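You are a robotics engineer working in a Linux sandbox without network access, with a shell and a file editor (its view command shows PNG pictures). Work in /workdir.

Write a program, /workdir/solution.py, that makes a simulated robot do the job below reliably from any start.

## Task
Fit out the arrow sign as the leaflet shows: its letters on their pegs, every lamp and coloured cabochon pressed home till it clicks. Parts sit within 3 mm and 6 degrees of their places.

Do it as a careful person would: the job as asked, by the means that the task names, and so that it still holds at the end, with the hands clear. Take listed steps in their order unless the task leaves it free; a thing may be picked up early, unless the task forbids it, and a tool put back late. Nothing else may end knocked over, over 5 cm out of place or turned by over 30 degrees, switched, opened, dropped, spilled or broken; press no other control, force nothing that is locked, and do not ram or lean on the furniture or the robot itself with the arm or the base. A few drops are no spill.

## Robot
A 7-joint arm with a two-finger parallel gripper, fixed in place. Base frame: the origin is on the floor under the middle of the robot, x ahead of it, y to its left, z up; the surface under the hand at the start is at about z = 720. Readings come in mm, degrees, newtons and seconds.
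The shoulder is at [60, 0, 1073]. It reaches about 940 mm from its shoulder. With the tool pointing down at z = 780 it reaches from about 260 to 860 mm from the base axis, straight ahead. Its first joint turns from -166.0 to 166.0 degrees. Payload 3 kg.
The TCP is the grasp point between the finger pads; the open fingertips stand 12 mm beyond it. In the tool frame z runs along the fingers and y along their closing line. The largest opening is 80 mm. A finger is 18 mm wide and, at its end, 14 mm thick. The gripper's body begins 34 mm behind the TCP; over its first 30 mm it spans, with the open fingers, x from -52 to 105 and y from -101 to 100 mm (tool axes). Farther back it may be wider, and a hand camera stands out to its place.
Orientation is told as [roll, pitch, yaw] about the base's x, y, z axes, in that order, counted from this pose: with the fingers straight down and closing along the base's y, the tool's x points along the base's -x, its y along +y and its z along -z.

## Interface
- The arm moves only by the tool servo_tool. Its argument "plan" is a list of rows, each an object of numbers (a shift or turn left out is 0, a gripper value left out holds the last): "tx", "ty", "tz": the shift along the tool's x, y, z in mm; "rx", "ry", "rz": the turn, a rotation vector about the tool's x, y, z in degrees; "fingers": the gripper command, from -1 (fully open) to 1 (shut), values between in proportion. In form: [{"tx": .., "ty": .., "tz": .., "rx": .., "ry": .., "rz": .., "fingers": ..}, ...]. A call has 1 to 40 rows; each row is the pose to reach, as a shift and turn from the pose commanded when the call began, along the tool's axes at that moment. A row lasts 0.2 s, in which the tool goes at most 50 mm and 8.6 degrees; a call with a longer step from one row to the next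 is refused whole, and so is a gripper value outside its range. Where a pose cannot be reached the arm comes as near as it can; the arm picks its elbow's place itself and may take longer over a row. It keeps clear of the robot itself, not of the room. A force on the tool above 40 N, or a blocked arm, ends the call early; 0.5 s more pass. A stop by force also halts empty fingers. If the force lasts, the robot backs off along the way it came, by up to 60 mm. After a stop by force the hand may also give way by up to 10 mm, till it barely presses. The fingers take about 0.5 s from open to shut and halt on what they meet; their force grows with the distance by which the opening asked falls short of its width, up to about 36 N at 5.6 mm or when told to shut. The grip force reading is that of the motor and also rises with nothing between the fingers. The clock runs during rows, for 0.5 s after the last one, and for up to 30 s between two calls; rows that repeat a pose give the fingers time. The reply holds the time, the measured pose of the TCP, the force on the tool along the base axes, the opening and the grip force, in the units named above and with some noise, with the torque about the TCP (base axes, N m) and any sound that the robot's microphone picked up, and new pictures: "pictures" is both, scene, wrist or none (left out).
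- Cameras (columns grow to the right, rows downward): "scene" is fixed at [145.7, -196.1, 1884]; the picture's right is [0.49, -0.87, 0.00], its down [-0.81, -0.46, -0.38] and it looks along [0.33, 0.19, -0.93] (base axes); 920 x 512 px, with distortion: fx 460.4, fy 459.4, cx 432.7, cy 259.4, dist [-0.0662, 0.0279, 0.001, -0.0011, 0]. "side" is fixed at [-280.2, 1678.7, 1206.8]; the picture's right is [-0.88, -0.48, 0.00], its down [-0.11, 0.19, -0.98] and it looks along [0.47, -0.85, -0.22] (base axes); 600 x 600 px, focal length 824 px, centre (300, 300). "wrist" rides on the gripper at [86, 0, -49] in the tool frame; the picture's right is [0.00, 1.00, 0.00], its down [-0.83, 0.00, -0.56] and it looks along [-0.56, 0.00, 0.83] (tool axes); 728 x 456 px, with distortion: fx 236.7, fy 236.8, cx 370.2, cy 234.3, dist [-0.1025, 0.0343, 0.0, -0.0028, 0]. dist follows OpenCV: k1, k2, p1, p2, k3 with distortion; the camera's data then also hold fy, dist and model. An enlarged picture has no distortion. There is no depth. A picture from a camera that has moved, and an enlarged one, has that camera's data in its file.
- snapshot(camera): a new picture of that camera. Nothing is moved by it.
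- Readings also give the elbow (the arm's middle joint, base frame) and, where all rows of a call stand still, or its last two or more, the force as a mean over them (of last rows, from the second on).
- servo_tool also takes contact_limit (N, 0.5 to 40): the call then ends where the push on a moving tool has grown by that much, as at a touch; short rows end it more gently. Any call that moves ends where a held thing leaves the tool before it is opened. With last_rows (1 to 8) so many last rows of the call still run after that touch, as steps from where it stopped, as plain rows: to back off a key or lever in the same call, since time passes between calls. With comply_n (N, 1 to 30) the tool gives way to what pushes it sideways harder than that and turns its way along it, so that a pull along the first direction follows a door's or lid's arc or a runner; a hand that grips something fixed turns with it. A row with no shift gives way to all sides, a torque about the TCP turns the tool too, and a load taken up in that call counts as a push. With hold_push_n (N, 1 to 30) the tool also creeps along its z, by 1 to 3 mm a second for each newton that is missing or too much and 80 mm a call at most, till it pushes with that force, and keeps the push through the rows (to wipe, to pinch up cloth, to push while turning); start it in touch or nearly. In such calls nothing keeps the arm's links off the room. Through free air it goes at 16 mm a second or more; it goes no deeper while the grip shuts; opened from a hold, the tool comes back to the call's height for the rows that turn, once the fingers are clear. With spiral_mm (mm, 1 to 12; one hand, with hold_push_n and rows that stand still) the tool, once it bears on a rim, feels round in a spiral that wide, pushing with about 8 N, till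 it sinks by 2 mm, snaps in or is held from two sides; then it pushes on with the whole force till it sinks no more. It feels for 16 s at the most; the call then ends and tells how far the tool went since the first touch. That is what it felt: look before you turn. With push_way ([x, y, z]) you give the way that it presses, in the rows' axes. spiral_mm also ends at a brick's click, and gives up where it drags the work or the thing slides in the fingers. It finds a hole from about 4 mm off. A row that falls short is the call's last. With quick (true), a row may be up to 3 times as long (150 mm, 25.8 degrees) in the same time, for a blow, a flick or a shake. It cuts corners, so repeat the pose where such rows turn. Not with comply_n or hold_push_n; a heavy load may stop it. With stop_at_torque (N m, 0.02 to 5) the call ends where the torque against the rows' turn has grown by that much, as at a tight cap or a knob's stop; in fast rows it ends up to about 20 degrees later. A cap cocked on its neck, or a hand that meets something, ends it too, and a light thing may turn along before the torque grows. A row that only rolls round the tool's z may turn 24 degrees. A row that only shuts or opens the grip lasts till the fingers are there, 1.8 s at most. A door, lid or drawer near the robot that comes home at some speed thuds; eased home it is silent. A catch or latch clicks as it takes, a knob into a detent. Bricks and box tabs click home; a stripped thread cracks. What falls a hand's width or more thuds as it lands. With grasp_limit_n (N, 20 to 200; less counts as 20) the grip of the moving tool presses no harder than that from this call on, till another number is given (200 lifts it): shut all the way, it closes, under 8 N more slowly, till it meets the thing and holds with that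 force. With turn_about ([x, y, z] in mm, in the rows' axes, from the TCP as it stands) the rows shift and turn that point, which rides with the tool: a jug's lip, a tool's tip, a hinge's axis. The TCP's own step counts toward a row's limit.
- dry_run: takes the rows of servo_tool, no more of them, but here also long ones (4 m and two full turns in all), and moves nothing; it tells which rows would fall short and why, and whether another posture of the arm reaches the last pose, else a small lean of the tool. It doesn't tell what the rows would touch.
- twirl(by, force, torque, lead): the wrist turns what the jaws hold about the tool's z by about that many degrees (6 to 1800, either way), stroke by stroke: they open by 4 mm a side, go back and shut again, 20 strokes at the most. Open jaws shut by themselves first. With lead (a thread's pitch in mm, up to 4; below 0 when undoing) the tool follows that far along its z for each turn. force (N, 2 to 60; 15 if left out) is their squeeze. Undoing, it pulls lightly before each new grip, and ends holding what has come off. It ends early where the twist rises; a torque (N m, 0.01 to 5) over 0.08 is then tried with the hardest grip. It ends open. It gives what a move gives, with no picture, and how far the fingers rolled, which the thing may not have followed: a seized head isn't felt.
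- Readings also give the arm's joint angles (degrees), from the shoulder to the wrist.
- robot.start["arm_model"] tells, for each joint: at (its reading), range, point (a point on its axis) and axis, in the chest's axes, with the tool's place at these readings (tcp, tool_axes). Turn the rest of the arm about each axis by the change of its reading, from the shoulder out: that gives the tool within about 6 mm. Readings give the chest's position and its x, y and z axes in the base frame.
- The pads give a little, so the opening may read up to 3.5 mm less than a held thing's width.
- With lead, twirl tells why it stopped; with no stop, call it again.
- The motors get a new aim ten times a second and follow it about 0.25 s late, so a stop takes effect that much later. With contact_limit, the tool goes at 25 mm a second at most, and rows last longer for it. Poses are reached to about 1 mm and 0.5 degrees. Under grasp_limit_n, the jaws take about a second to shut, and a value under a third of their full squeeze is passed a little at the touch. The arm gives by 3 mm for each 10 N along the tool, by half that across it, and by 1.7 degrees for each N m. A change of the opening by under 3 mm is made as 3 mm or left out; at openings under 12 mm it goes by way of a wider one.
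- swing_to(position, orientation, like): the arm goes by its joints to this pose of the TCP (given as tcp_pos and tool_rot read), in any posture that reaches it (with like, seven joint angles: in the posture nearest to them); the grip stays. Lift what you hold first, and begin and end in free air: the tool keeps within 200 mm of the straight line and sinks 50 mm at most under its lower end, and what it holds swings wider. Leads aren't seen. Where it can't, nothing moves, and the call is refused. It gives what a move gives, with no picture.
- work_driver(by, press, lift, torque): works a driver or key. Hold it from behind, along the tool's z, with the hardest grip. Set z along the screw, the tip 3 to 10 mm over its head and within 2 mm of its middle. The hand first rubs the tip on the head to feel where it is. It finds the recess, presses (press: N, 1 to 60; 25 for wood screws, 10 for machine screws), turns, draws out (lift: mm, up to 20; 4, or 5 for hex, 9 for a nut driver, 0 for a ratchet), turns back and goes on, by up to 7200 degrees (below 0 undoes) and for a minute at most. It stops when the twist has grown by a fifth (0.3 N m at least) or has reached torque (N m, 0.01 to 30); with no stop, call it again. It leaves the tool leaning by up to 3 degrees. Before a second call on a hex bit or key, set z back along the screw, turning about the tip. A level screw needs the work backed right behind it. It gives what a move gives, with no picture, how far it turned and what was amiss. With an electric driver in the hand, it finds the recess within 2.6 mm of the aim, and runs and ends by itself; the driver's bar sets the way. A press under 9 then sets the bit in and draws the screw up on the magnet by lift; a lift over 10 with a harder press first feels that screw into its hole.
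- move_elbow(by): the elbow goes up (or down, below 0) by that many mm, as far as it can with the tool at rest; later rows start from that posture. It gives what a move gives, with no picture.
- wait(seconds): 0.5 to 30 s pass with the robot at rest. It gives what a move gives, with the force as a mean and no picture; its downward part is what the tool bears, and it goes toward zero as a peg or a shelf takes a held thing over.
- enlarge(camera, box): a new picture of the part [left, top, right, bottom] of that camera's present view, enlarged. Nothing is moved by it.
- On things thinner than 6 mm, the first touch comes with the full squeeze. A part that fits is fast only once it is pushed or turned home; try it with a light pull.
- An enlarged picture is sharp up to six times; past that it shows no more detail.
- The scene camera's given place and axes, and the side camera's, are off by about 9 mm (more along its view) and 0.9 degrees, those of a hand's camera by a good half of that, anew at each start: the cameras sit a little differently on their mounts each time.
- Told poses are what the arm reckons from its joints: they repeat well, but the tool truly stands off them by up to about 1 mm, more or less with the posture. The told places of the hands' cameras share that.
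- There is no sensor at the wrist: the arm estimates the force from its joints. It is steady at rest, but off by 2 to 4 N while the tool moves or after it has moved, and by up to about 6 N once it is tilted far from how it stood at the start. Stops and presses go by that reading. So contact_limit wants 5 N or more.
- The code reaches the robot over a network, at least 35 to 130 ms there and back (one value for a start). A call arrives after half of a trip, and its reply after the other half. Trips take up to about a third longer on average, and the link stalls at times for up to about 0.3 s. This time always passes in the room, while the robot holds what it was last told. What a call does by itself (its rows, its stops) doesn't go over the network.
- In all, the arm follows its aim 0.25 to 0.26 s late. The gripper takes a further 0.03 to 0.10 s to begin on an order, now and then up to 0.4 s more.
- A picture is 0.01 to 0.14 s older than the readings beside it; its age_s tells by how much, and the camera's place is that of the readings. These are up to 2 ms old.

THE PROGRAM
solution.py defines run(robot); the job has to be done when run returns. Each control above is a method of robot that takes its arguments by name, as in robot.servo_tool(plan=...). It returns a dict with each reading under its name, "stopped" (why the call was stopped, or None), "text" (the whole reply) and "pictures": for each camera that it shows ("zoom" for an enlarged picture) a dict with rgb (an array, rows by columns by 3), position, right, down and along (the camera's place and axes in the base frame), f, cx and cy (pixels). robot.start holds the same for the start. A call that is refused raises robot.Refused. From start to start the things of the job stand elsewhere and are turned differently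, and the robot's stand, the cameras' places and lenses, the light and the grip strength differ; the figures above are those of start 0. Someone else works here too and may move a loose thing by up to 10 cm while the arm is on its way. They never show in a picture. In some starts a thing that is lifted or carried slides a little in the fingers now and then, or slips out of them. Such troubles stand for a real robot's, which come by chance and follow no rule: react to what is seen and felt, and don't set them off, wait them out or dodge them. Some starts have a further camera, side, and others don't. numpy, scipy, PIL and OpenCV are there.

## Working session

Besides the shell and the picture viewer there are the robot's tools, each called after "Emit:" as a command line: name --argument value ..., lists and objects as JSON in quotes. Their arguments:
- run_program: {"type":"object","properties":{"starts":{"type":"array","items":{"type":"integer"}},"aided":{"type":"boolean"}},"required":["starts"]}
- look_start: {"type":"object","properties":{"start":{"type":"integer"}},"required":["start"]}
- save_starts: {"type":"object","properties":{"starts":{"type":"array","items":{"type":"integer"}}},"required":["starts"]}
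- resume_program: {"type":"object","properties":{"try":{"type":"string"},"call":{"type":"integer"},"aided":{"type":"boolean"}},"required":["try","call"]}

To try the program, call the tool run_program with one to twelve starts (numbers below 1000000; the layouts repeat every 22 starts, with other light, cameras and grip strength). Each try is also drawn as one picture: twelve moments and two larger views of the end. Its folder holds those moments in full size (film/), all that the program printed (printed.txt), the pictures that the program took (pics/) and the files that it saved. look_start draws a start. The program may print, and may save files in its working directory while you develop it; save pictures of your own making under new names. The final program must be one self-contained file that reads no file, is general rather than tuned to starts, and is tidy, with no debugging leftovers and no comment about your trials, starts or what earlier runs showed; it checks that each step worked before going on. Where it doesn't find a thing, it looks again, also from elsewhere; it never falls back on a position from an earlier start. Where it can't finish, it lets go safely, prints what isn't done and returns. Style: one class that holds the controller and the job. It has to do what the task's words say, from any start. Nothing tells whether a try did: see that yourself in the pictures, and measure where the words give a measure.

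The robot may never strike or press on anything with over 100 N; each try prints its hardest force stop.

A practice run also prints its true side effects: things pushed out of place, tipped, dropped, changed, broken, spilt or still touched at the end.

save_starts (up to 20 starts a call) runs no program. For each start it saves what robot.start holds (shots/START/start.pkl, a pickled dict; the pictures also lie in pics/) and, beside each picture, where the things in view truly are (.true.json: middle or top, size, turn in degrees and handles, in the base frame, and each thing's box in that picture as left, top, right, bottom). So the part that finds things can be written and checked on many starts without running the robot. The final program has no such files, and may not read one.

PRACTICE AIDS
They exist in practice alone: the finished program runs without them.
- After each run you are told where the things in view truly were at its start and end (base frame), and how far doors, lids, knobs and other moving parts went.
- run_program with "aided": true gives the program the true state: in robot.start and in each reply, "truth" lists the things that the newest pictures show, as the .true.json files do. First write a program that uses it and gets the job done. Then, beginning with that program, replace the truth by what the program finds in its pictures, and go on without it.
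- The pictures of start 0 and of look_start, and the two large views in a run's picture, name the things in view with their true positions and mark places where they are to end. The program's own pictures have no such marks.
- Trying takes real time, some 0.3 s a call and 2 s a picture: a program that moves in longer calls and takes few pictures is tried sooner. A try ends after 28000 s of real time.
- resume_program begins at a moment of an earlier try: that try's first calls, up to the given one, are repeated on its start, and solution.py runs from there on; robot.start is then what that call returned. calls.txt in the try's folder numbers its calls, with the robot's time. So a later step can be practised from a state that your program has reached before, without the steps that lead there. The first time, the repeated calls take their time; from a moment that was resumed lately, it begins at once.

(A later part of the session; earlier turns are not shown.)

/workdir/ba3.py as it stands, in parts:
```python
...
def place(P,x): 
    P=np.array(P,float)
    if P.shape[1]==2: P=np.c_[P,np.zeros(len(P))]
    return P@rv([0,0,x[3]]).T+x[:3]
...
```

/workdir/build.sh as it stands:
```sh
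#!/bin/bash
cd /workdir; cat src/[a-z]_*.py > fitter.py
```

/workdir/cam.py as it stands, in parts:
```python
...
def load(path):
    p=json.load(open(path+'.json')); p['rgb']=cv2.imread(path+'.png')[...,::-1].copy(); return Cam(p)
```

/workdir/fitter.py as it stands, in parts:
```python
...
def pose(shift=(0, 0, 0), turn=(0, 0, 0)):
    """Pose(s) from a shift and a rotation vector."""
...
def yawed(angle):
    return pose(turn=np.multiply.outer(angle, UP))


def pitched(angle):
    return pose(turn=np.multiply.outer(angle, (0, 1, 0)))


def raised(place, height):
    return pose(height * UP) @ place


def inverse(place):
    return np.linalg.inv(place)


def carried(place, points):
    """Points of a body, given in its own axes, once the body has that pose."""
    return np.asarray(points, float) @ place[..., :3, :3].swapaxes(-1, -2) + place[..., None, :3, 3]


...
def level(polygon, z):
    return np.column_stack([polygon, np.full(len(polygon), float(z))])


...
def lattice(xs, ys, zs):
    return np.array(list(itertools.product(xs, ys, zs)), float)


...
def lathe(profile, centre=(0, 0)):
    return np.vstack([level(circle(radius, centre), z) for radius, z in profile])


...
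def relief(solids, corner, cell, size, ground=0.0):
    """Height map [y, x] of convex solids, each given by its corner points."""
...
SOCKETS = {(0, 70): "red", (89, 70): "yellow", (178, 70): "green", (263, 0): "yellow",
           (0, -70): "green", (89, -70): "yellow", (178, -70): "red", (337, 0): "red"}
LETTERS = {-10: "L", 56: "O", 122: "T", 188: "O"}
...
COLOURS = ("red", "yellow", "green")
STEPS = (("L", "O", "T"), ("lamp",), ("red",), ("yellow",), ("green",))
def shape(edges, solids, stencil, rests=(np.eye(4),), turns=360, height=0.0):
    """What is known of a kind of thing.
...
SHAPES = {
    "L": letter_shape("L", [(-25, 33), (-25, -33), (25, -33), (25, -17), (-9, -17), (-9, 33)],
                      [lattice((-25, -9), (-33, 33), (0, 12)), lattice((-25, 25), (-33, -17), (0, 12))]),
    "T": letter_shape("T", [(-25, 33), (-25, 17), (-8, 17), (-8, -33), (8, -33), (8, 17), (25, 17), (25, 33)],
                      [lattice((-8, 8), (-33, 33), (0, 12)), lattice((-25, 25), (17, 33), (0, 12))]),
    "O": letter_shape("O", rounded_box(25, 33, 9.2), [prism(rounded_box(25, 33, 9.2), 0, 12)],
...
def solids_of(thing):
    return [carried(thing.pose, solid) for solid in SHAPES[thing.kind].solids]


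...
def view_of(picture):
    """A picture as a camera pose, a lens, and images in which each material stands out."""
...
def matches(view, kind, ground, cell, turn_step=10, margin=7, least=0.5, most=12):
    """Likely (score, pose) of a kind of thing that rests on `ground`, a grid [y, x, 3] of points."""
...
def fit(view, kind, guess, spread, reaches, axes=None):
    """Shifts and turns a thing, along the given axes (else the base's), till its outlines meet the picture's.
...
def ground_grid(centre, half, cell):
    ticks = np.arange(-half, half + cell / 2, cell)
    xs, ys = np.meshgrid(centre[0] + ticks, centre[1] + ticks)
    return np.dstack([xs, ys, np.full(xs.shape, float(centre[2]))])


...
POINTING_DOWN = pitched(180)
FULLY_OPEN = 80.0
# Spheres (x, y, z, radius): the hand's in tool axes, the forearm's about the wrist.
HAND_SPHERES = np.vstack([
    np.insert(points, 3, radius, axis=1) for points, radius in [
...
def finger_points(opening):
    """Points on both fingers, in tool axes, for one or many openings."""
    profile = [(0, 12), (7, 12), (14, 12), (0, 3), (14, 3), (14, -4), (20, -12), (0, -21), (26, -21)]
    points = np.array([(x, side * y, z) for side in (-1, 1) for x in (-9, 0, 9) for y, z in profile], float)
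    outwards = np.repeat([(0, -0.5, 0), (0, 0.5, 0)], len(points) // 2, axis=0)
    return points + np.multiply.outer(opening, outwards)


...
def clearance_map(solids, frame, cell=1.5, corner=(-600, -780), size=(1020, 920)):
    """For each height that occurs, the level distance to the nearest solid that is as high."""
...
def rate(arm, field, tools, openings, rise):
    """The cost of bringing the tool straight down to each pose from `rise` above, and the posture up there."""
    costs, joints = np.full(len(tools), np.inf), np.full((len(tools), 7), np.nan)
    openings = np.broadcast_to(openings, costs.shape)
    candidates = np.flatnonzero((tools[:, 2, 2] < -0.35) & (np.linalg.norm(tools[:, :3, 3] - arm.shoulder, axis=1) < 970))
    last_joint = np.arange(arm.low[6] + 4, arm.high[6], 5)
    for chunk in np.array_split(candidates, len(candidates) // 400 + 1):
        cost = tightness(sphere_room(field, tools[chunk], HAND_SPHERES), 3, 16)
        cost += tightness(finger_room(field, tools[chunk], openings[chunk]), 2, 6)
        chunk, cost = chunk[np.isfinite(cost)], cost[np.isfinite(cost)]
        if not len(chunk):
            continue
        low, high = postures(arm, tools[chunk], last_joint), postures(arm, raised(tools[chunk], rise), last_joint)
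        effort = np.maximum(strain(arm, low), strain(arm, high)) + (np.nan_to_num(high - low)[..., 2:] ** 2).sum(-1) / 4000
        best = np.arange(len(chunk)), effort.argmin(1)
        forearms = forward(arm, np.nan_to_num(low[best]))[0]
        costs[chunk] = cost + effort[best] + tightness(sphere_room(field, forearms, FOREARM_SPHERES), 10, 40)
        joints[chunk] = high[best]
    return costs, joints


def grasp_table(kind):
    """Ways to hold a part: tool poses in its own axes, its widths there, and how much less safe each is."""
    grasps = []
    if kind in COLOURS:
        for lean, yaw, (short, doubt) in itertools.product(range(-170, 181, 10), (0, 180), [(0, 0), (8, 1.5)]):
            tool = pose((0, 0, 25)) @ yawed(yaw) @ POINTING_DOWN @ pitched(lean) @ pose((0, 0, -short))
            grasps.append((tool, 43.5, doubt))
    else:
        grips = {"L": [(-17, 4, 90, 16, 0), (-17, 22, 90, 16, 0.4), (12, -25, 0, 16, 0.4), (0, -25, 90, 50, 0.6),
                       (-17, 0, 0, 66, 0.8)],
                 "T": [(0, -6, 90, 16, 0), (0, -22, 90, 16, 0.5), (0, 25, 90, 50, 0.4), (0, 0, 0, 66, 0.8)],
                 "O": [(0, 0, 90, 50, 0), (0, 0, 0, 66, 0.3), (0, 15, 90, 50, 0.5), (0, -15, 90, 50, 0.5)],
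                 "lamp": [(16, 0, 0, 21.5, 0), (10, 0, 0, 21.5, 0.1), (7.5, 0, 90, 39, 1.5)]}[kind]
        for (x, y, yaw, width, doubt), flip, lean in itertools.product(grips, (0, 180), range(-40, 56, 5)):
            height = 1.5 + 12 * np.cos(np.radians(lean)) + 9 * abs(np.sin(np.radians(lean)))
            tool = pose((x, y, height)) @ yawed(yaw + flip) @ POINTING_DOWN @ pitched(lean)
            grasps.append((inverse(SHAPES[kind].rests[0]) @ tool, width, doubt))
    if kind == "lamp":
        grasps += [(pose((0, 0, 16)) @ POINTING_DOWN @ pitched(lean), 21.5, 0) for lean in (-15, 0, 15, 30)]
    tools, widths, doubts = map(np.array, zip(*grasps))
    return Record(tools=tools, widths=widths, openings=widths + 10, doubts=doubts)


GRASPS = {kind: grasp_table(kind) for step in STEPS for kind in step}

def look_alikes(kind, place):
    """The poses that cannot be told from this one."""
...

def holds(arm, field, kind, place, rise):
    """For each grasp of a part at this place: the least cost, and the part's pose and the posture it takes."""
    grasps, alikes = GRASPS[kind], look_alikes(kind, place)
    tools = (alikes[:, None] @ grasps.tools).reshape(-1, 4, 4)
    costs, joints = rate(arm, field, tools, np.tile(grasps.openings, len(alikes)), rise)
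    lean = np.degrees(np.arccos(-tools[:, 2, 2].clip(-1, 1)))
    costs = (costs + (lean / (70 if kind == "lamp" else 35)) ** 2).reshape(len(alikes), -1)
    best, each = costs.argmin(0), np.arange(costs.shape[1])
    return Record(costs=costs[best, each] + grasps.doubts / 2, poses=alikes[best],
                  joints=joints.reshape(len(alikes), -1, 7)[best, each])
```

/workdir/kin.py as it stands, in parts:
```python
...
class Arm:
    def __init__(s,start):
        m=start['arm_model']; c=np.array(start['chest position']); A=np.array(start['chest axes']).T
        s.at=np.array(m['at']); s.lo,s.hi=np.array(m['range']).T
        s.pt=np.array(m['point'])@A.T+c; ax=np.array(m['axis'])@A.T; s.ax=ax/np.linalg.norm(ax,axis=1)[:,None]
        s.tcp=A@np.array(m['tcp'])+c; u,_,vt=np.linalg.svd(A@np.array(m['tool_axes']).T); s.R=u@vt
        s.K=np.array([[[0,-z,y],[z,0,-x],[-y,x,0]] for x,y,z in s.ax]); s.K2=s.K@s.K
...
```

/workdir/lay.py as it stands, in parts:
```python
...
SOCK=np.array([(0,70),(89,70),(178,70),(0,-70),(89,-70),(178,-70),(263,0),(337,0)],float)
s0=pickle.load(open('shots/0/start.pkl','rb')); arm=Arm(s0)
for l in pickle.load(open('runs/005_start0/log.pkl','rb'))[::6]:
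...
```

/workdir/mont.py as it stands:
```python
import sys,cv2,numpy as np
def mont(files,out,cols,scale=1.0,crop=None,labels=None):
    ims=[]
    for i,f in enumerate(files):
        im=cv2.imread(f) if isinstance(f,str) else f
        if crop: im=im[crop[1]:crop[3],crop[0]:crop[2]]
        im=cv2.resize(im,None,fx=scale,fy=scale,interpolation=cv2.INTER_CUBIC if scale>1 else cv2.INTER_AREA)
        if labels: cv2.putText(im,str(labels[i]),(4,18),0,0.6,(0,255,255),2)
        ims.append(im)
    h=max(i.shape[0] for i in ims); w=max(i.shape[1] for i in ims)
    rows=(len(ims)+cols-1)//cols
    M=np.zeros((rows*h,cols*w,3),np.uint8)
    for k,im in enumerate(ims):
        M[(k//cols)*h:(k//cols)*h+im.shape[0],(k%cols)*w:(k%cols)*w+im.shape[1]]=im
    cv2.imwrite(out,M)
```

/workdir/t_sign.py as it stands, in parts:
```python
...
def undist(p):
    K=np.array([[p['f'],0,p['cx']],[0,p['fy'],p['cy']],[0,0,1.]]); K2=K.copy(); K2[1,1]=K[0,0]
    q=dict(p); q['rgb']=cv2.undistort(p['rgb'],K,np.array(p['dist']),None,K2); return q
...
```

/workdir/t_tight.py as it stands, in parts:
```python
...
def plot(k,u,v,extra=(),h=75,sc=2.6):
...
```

View /workdir/v/a.png

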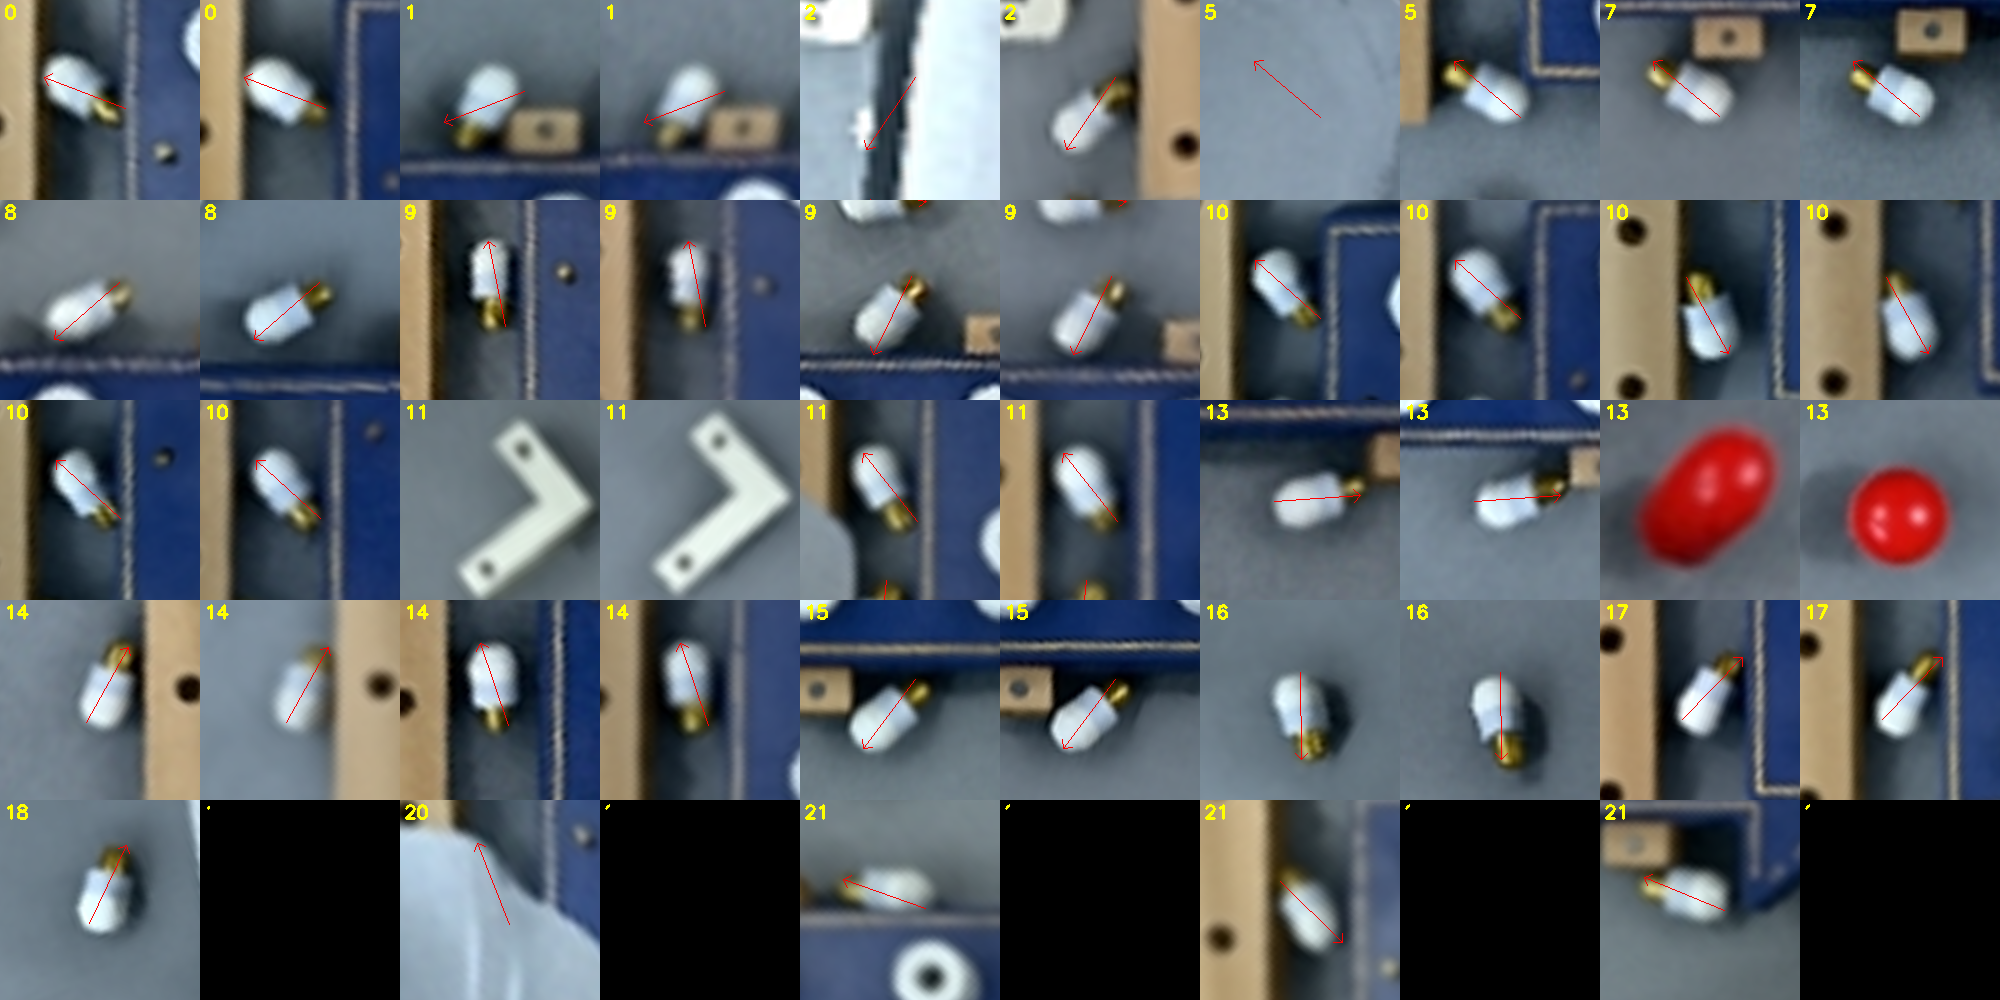

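```bash
cd /workdir; python - <<'E'
s=open('src/d_arm.py').read()
a=s.index('def grasp_table'); b=s.index('GRASPS = {')
s=s[:a]+'''def flat_grasps(kind):
    """Pinches of a part that lies flat, also skewed ones that will only do to carry it to a better place."""
    form = SHAPES[kind]
    filled = relief([carried(form.rests[0], solid) for solid in form.solids], (-50, -50), 0.5, (201, 201))
    footprint = np.argwhere(filled > 0)[:, ::-1] * 0.5 - 50
    for (x, y, yaw, doubt), skew in itertools.product(GRIPS[kind], (0, -12, 12, -24, 24, -36, 36)):
        pads = pose((x, y, 0)) @ yawed(yaw + skew)
        along, across, _ = carried(inverse(pads), level(footprint, 0)).T
        low, high = np.percentile(across[np.abs(along) < 9.5], (0, 100))
        width = high - low - 0.5
        for flip, lean in itertools.product((0, 180), range(-40, 56, 10 if skew else 5)):
            height = 1.5 + 12 * np.cos(np.radians(lean)) + 9 * abs(np.sin(np.radians(lean)))
            tool = pads @ pose((0, (low + high) / 2, height)) @ yawed(flip) @ POINTING_DOWN @ pitched(lean)
            exact = doubt < 1 and not skew
            yield inverse(form.rests[0]) @ tool, width, width + (9 if exact else 7), doubt + (skew / 24) ** 2, exact


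def round_grasps():
    """Grips round a cabochon's ribs, also ones that stop short of its middle to gain reach."""
    for lean, flip, short in itertools.product(range(-175, 181, 5), (0, 180), (0, 7, 13)):
        tool = yawed(flip) @ pose((np.sign(lean) * short, 0, 26)) @ POINTING_DOWN @ pitched(lean)
        if not short or 30 <= abs(lean) <= 55:
            yield tool, 43.5, 52.5, (short / 7) ** 2, not short


def grasp_table(kind):
    """Ways to hold a part: tool poses in its own axes, with its width there and how unsure each is."""
    columns = map(np.array, zip(*(round_grasps() if kind in COLOURS else flat_grasps(kind))))
    return Record(**dict(zip(("tools", "widths", "openings", "doubts", "exact"), columns)))


# The middle of the pads (x, y) on a lying part, their direction, and how unsure the grip is.
GRIPS = {"L": [(-17, 4, 90, 0), (-17, 24, 90, 0.4), (14, -25, 0, 0.4), (0, -25, 90, 0.6), (-17, 0, 0, 0.8)],
         "T": [(0, -6, 90, 0), (0, -24, 90, 0.5), (0, 25, 90, 0.4), (0, 0, 0, 0.8), (20, 25, 0, 1), (-20, 25, 0, 1)],
         "O": [(0, 0, 90, 0), (0, 0, 0, 0.3), (0, 16, 90, 0.5), (0, -16, 90, 0.5)],
         "lamp": [(16, 0, 0, 0), (10, 0, 0, 0.1), (21, 0, 0, 1), (4, 0, 0, 1), (-10, 0, 0, 1.5),
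                  (7.5, 0, 90, 1), (7.5, 3.5, 90, 1.5), (7.5, -3.5, 90, 1.5)]}
'''+s[b:]
a=s.index('def holds')
s=s[:a]+'''def holds(arm, field, kind, place, chosen):
    """For each chosen grasp of a part at this place: the least cost, and the part's pose and the posture for it."""
    grasps, alikes = GRASPS[kind], look_alikes(kind, place)
    tools = (alikes[:, None] @ grasps.tools[chosen]).reshape(-1, 4, 4)
    costs, joints = rate(arm, field, tools, np.tile(grasps.openings[chosen], len(alikes)), HOVER)
    lean = np.degrees(np.arccos(-tools[:, 2, 2].clip(-1, 1)))
    costs = (costs + (lean / (70 if kind == "lamp" else 35)) ** 2).reshape(len(alikes), -1)
    best, each = costs.argmin(0), np.arange(costs.shape[1])
    return Record(costs=costs[best, each] + grasps.doubts[chosen] / 2, poses=alikes[best],
                  joints=joints.reshape(len(alikes), -1, 7)[best, each])


'''
s=s.replace('FULLY_OPEN = 80.0\n','FULLY_OPEN = 80.0\nHOVER = 90.0\n').replace('openings[chunk]), 2, 6)','openings[chunk]), 1.4, 6)')
open('src/d_arm.py','w').write(s)
E
./build.sh; cat > t_lay2.py <<'E'
from t_sign import *
L=pickle.load(open('layouts.pkl','rb')); D=pickle.load(open('signs.pkl','rb'))
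for k,l in L.items():
    V=[]
    for i in (k,k+22):
        if i>=40: continue
        s=pickle.load(open(f'shots/{i}/start.pkl','rb')); p=undist(s['pictures']['scene']); v=view_of(p); v.eye=D[i]['eye']; V.append(v)
    row=[]
    for q in l['parts']:
        if q.kind!='lamp': continue
        c=carried(q.pose,[(0,0,7.5)])[0]; c[2]=720; y0=np.degrees(np.arctan2(q.pose[1,2],q.pose[0,2])); best=[]
        for v in V:
            for sc,T in matches(v,'lamp',ground_grid(c,6,2),2,least=0.3)[:1]:
                f=fit(v,'lamp',T@SHAPES['lamp'].rests[0],[3,3,.01,.01,.01,15],[4,3,2])
                best.append((sc,np.degrees(np.arctan2(f.pose[1,2],f.pose[0,2])),f.agrees))
        best.sort(reverse=True)
        y=best[0][1] if best else y0
        if len(best)>1 and best[1][0]>best[0][0]-.1 and abs((best[1][1]-y+180)%360-180)<25: y+=((best[1][1]-y+180)%360-180)/2
        row.append('/'.join('%d(%.1f)'%((b[1]-y0+180)%360-180,b[0]) for b in best))
        q.pose=pose(c)@yawed(y)@pose((-7.5,0,0))@SHAPES['lamp'].rests[0]
    print(k,' '.join(row))
pickle.dump(L,open('layouts2.pkl','wb'))
E
python t_lay2.py; cat > t_plan.py <<'E'
from fitter import *
from t_tight import plot
import t_tight
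from mont import mont
import pickle,time,sys
np.set_printoptions(suppress=True,precision=1,linewidth=170)
L=t_tight.L=pickle.load(open('layouts2.pkl','rb'))
m=pickle.load(open('shots/0/start.pkl','rb'))['arm_model']
arm=Record(shoulder=np.array([60,0,1073.]),low=np.array(m['range'])[:,0],high=np.array(m['range'])[:,1])
def base(): return [lathe([(92,720),(92,1130)],(60,0)),lattice((-200,152),(-145,145),(720,742))]
def tilt(t): return int(round(np.degrees(np.arccos(-t[2,2]))*np.sign(t[2,0])))
ims=[];labs=[]
for k in map(int,sys.argv[1:]) if sys.argv[1:] else range(22):
    l=L[k]; S=l['S']; fix=[Record(kind='sign',pose=S),Record(kind='rack',pose=S@pose((-140,5,-12))),Record(kind='leaflet',pose=l['leaf'])]
    parts=l['parts']; frame=raised(S,-30); out=[]
    t0=time.time()
    done=[]
    for step in STEPS:
        todo=[p for p in parts if p.kind in step]
        for p in todo:
            others=[o for o in parts if o is not p and STEPS.index(next(s for s in STEPS if o.kind in s))>STEPS.index(step)]
            f=clearance_map(base()+[s for o in fix+others+done for s in solids_of(o)],frame); G=GRASPS[p.kind]
            h=holds(arm,f,p.kind,p.pose,np.flatnonzero(G.exact))
            if h.costs.min()>4:
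                h=holds(arm,f,p.kind,p.pose,np.arange(len(G.exact))); g=h.costs.argmin(); T=h.poses[g]@G.tools[g]; uv=(inverse(S)@p.pose)[:2,3]
                out.append(f"{p.kind}{uv.round()} r{np.hypot(*(p.pose[:2,3]-(60,0))):.0f} c{h.costs[g]:.1f} n{np.isfinite(h.costs).sum()} w{G.widths[g]:.0f} t{tilt(T)}")
                fp=finger_points(G.openings[g]); fp=fp[fp[:,2]>-5]; n=len(fp)//2
                ims.append(plot(k,*uv,extra=[carried(T,fp[:n]),carried(T,fp[n:])] if np.isfinite(h.costs[g]) else [],h=60,sc=2.3)); labs.append(f'{k} c{h.costs[g]:.1f} t{tilt(T)} r{np.hypot(*(p.pose[:2,3]-(60,0))):.0f}')
        if step[0]=='L': done+=[Record(kind=kk,pose=S@pose((x,0,0))) for x,kk in LETTERS.items()]
        if step[0]=='lamp': done+=[Record(kind='lamp',pose=S@pose((*xy,14))) for xy in SOCKETS]
    print(k,'%.0fs'%(time.time()-t0),' | '.join(out))
mont(ims,'v/a.png',7,1,labels=labs)
E
python t_plan.py
```

```text
0 -177(0.4) -179(0.4)/-89(0.4) -17(0.5)/20(0.4) -13(0.5)/-11(0.4) 177(0.4)/98(0.4) -164(0.4)/-115(0.4) -24(0.4)/64(0.4) 39(0.4)/51(0.4)
1 -18(0.4)/-44(0.4) 8(0.4)/-2(0.4) 179(0.4)/-178(0.4) 177(0.4)/177(0.4) 75(0.4)/75(0.4) -109(0.4)/-111(0.4) -149(0.4)/-142(0.4) 177(0.4)
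2 179(0.5)/-169(0.4) 160(0.4) -21(0.4) 13(0.4)/15(0.4) -29(0.4)/-69(0.4) -160(0.4) 173(0.4)/-177(0.4) -17(0.4)
3 -7(0.4)/1(0.4) -3(0.5)/-4(0.5) -12(0.4)/-12(0.4) 177(0.4)/137(0.4) 9(0.4)/8(0.4) -7(0.4)/20(0.4) -19(0.4)/-19(0.4) 94(0.4)/94(0.4)
4 109(0.4)/109(0.4) 101(0.4)/-179(0.4) 17(0.4)/17(0.4) -167(0.4) 7(0.4)/5(0.4) 176(0.4) -21(0.4)/-23(0.4) -108(0.4)/-148(0.4)
5 -8(0.4)/-8(0.4) 9(0.4)/14(0.4) 166(0.4)/166(0.4) 22(0.4)/22(0.4) 73(0.4) 45(0.4)/45(0.4) 175(0.4) -18(0.4)/-39(0.4)
6 8(0.4)/9(0.4) 119(0.4)/167(0.4) 20(0.4)/-18(0.4) -164(0.4)/155(0.3) -171(0.4)/146(0.3) 88(0.4)/88(0.4) 2(0.4)/3(0.4) -5(0.4)
7 -99(0.4)/-98(0.4) -170(0.5)/99(0.4) 13(0.4)/15(0.4) 134(0.4)/134(0.4) 174(0.4)/-149(0.4) 5(0.4)/6(0.4) 71(0.4) 36(0.4)/26(0.4)
8 -37(0.4) -168(0.4)/102(0.4) -10(0.5)/-10(0.5) 0(0.4)/-41(0.3) 0(0.5)/2(0.4) -142(0.4)/175(0.4) -169(0.4)/-172(0.4) -149(0.4)/171(0.4)
9 95(0.4)/95(0.4) 2(0.4)/82(0.4) -51(0.4)/-52(0.4) -11(0.5)/-22(0.4) -94(0.4) -27(0.5)/-15(0.4) -169(0.5)/-171(0.5) -27(0.4)/-70(0.4)
10 -2(0.4)/87(0.4) 44(0.4)/44(0.4) -74(0.4)/-29(0.4) -20(0.4)/-27(0.4) -1(0.4)/87(0.4) -164(0.4)/-163(0.4) -18(0.4)/0(0.4) 128(0.4)/128(0.4)
11 177(0.4)/173(0.4) -170(0.4)/80(0.4) -32(0.4)/-84(0.4) 11(0.4)/1(0.3) -14(0.4) 51(0.4)/8(0.4) -174(0.4)/-170(0.4) -2(0.4)/48(0.4)
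12 -167(0.4)/-162(0.4) 166(0.4)/-175(0.3) 5(0.4)/-95(0.4) -157(0.4) 129(0.4)/129(0.4) 120(0.4) -170(0.5)/101(0.3) 118(0.5)
13  80(0.4)/80(0.4) 28(0.4)/39(0.4) -8(0.4)/-16(0.4) -179(0.4)/141(0.4) -172(0.4)/-167(0.4) -16(0.5)/-7(0.4) -145(0.4)/-145(0.4)
14 172(0.4)/119(0.4) -10(0.4)/30(0.4) -173(0.4) -163(0.5) -7(0.4) 58(0.4)/9(0.4) 70(0.4)/70(0.4) 38(0.4)/26(0.4)
15  126(0.4)/126(0.4) 126(0.5)/126(0.4) 137(0.4)/137(0.4) 12(0.4)/11(0.4) -10(0.5)/-10(0.5)  -179(0.4)/-178(0.4)
16 -109(0.4)/170(0.4) -128(0.4)/-149(0.4) -6(0.4)/-6(0.4) 146(0.4)/146(0.4) 144(0.4)/144(0.4) -133(0.4)/-89(0.4) -157(0.4)/-157(0.4) 
17 60(0.4)/60(0.4) 168(0.4)/116(0.4) 99(0.4) -10(0.4)/-11(0.4) 173(0.5)/173(0.4) -155(0.4)/-111(0.4) -174(0.5)/93(0.4) -7(0.4)/-46(0.4)
18 -107(0.4) 70(0.4)  179(0.3) -175(0.4) 169(0.4) -1(0.4) -7(0.4)
19  -172(0.4) -95(0.4)  -179(0.4) -11(0.4) -19(0.4) 
20 6(0.5) 36(0.4) 67(0.3)  -12(0.4) 60(0.4) 92(0.4) 1(0.4)
21 -3(0.4) 121(0.4) -71(0.4) -135(0.4) 32(0.4) 163(0.4) 10(0.4) -13(0.5)
0 4s lamp[-67.  52.] r523 c1.2 n50 w28 t0
1 4s lamp[150. 119.] r516 c0.7 n51 w22 t0 | lamp[210. 246.] r649 c0.5 n114 w38 t-5
2 4s 
3 4s 
4 5s lamp[ 18. 196.] r765 c0.8 n304 w39 t10 | lamp[-206.  155.] r813 c0.6 n207 w38 t-15
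5 4s lamp[ -70. -105.] r462 c1.0 n94 w38 t0
6 4s 
7 4s lamp[ 151. -135.] r377 c1.3 n125 w28 t0
8 5s lamp[113. 134.] r499 c1.6 n100 w18 t-20 | lamp[ 42. 183.] r569 c0.5 n239 w38 t0/workdir/t_plan.py:11: RuntimeWarning: invalid value encountered in arccos
  def tilt(t): return int(round(np.degrees(np.arccos(-t[2,2]))*np.sign(t[2,0])))
Traceback (most recent call last):
  File "/workdir/t_plan.py", line 26, in <module>
    out.append(f"{p.kind}{uv.round()} r{np.hypot(*(p.pose[:2,3]-(60,0))):.0f} c{h.costs[g]:.1f} n{np.isfinite(h.costs).sum()} w{G.widths[g]:.0f} t{tilt(T)}")
                                                                                                                                                   ~~~~^^^
  File "/workdir/t_plan.py", line 11, in tilt
    def tilt(t): return int(round(np.degrees(np.arccos(-t[2,2]))*np.sign(t[2,0])))
                            ~~~~~^^^^^^^^^^^^^^^^^^^^^^^^^^^^^^^^^^^^^^^^^^^^^^^^
ValueError: cannot convert float NaN to integer
```

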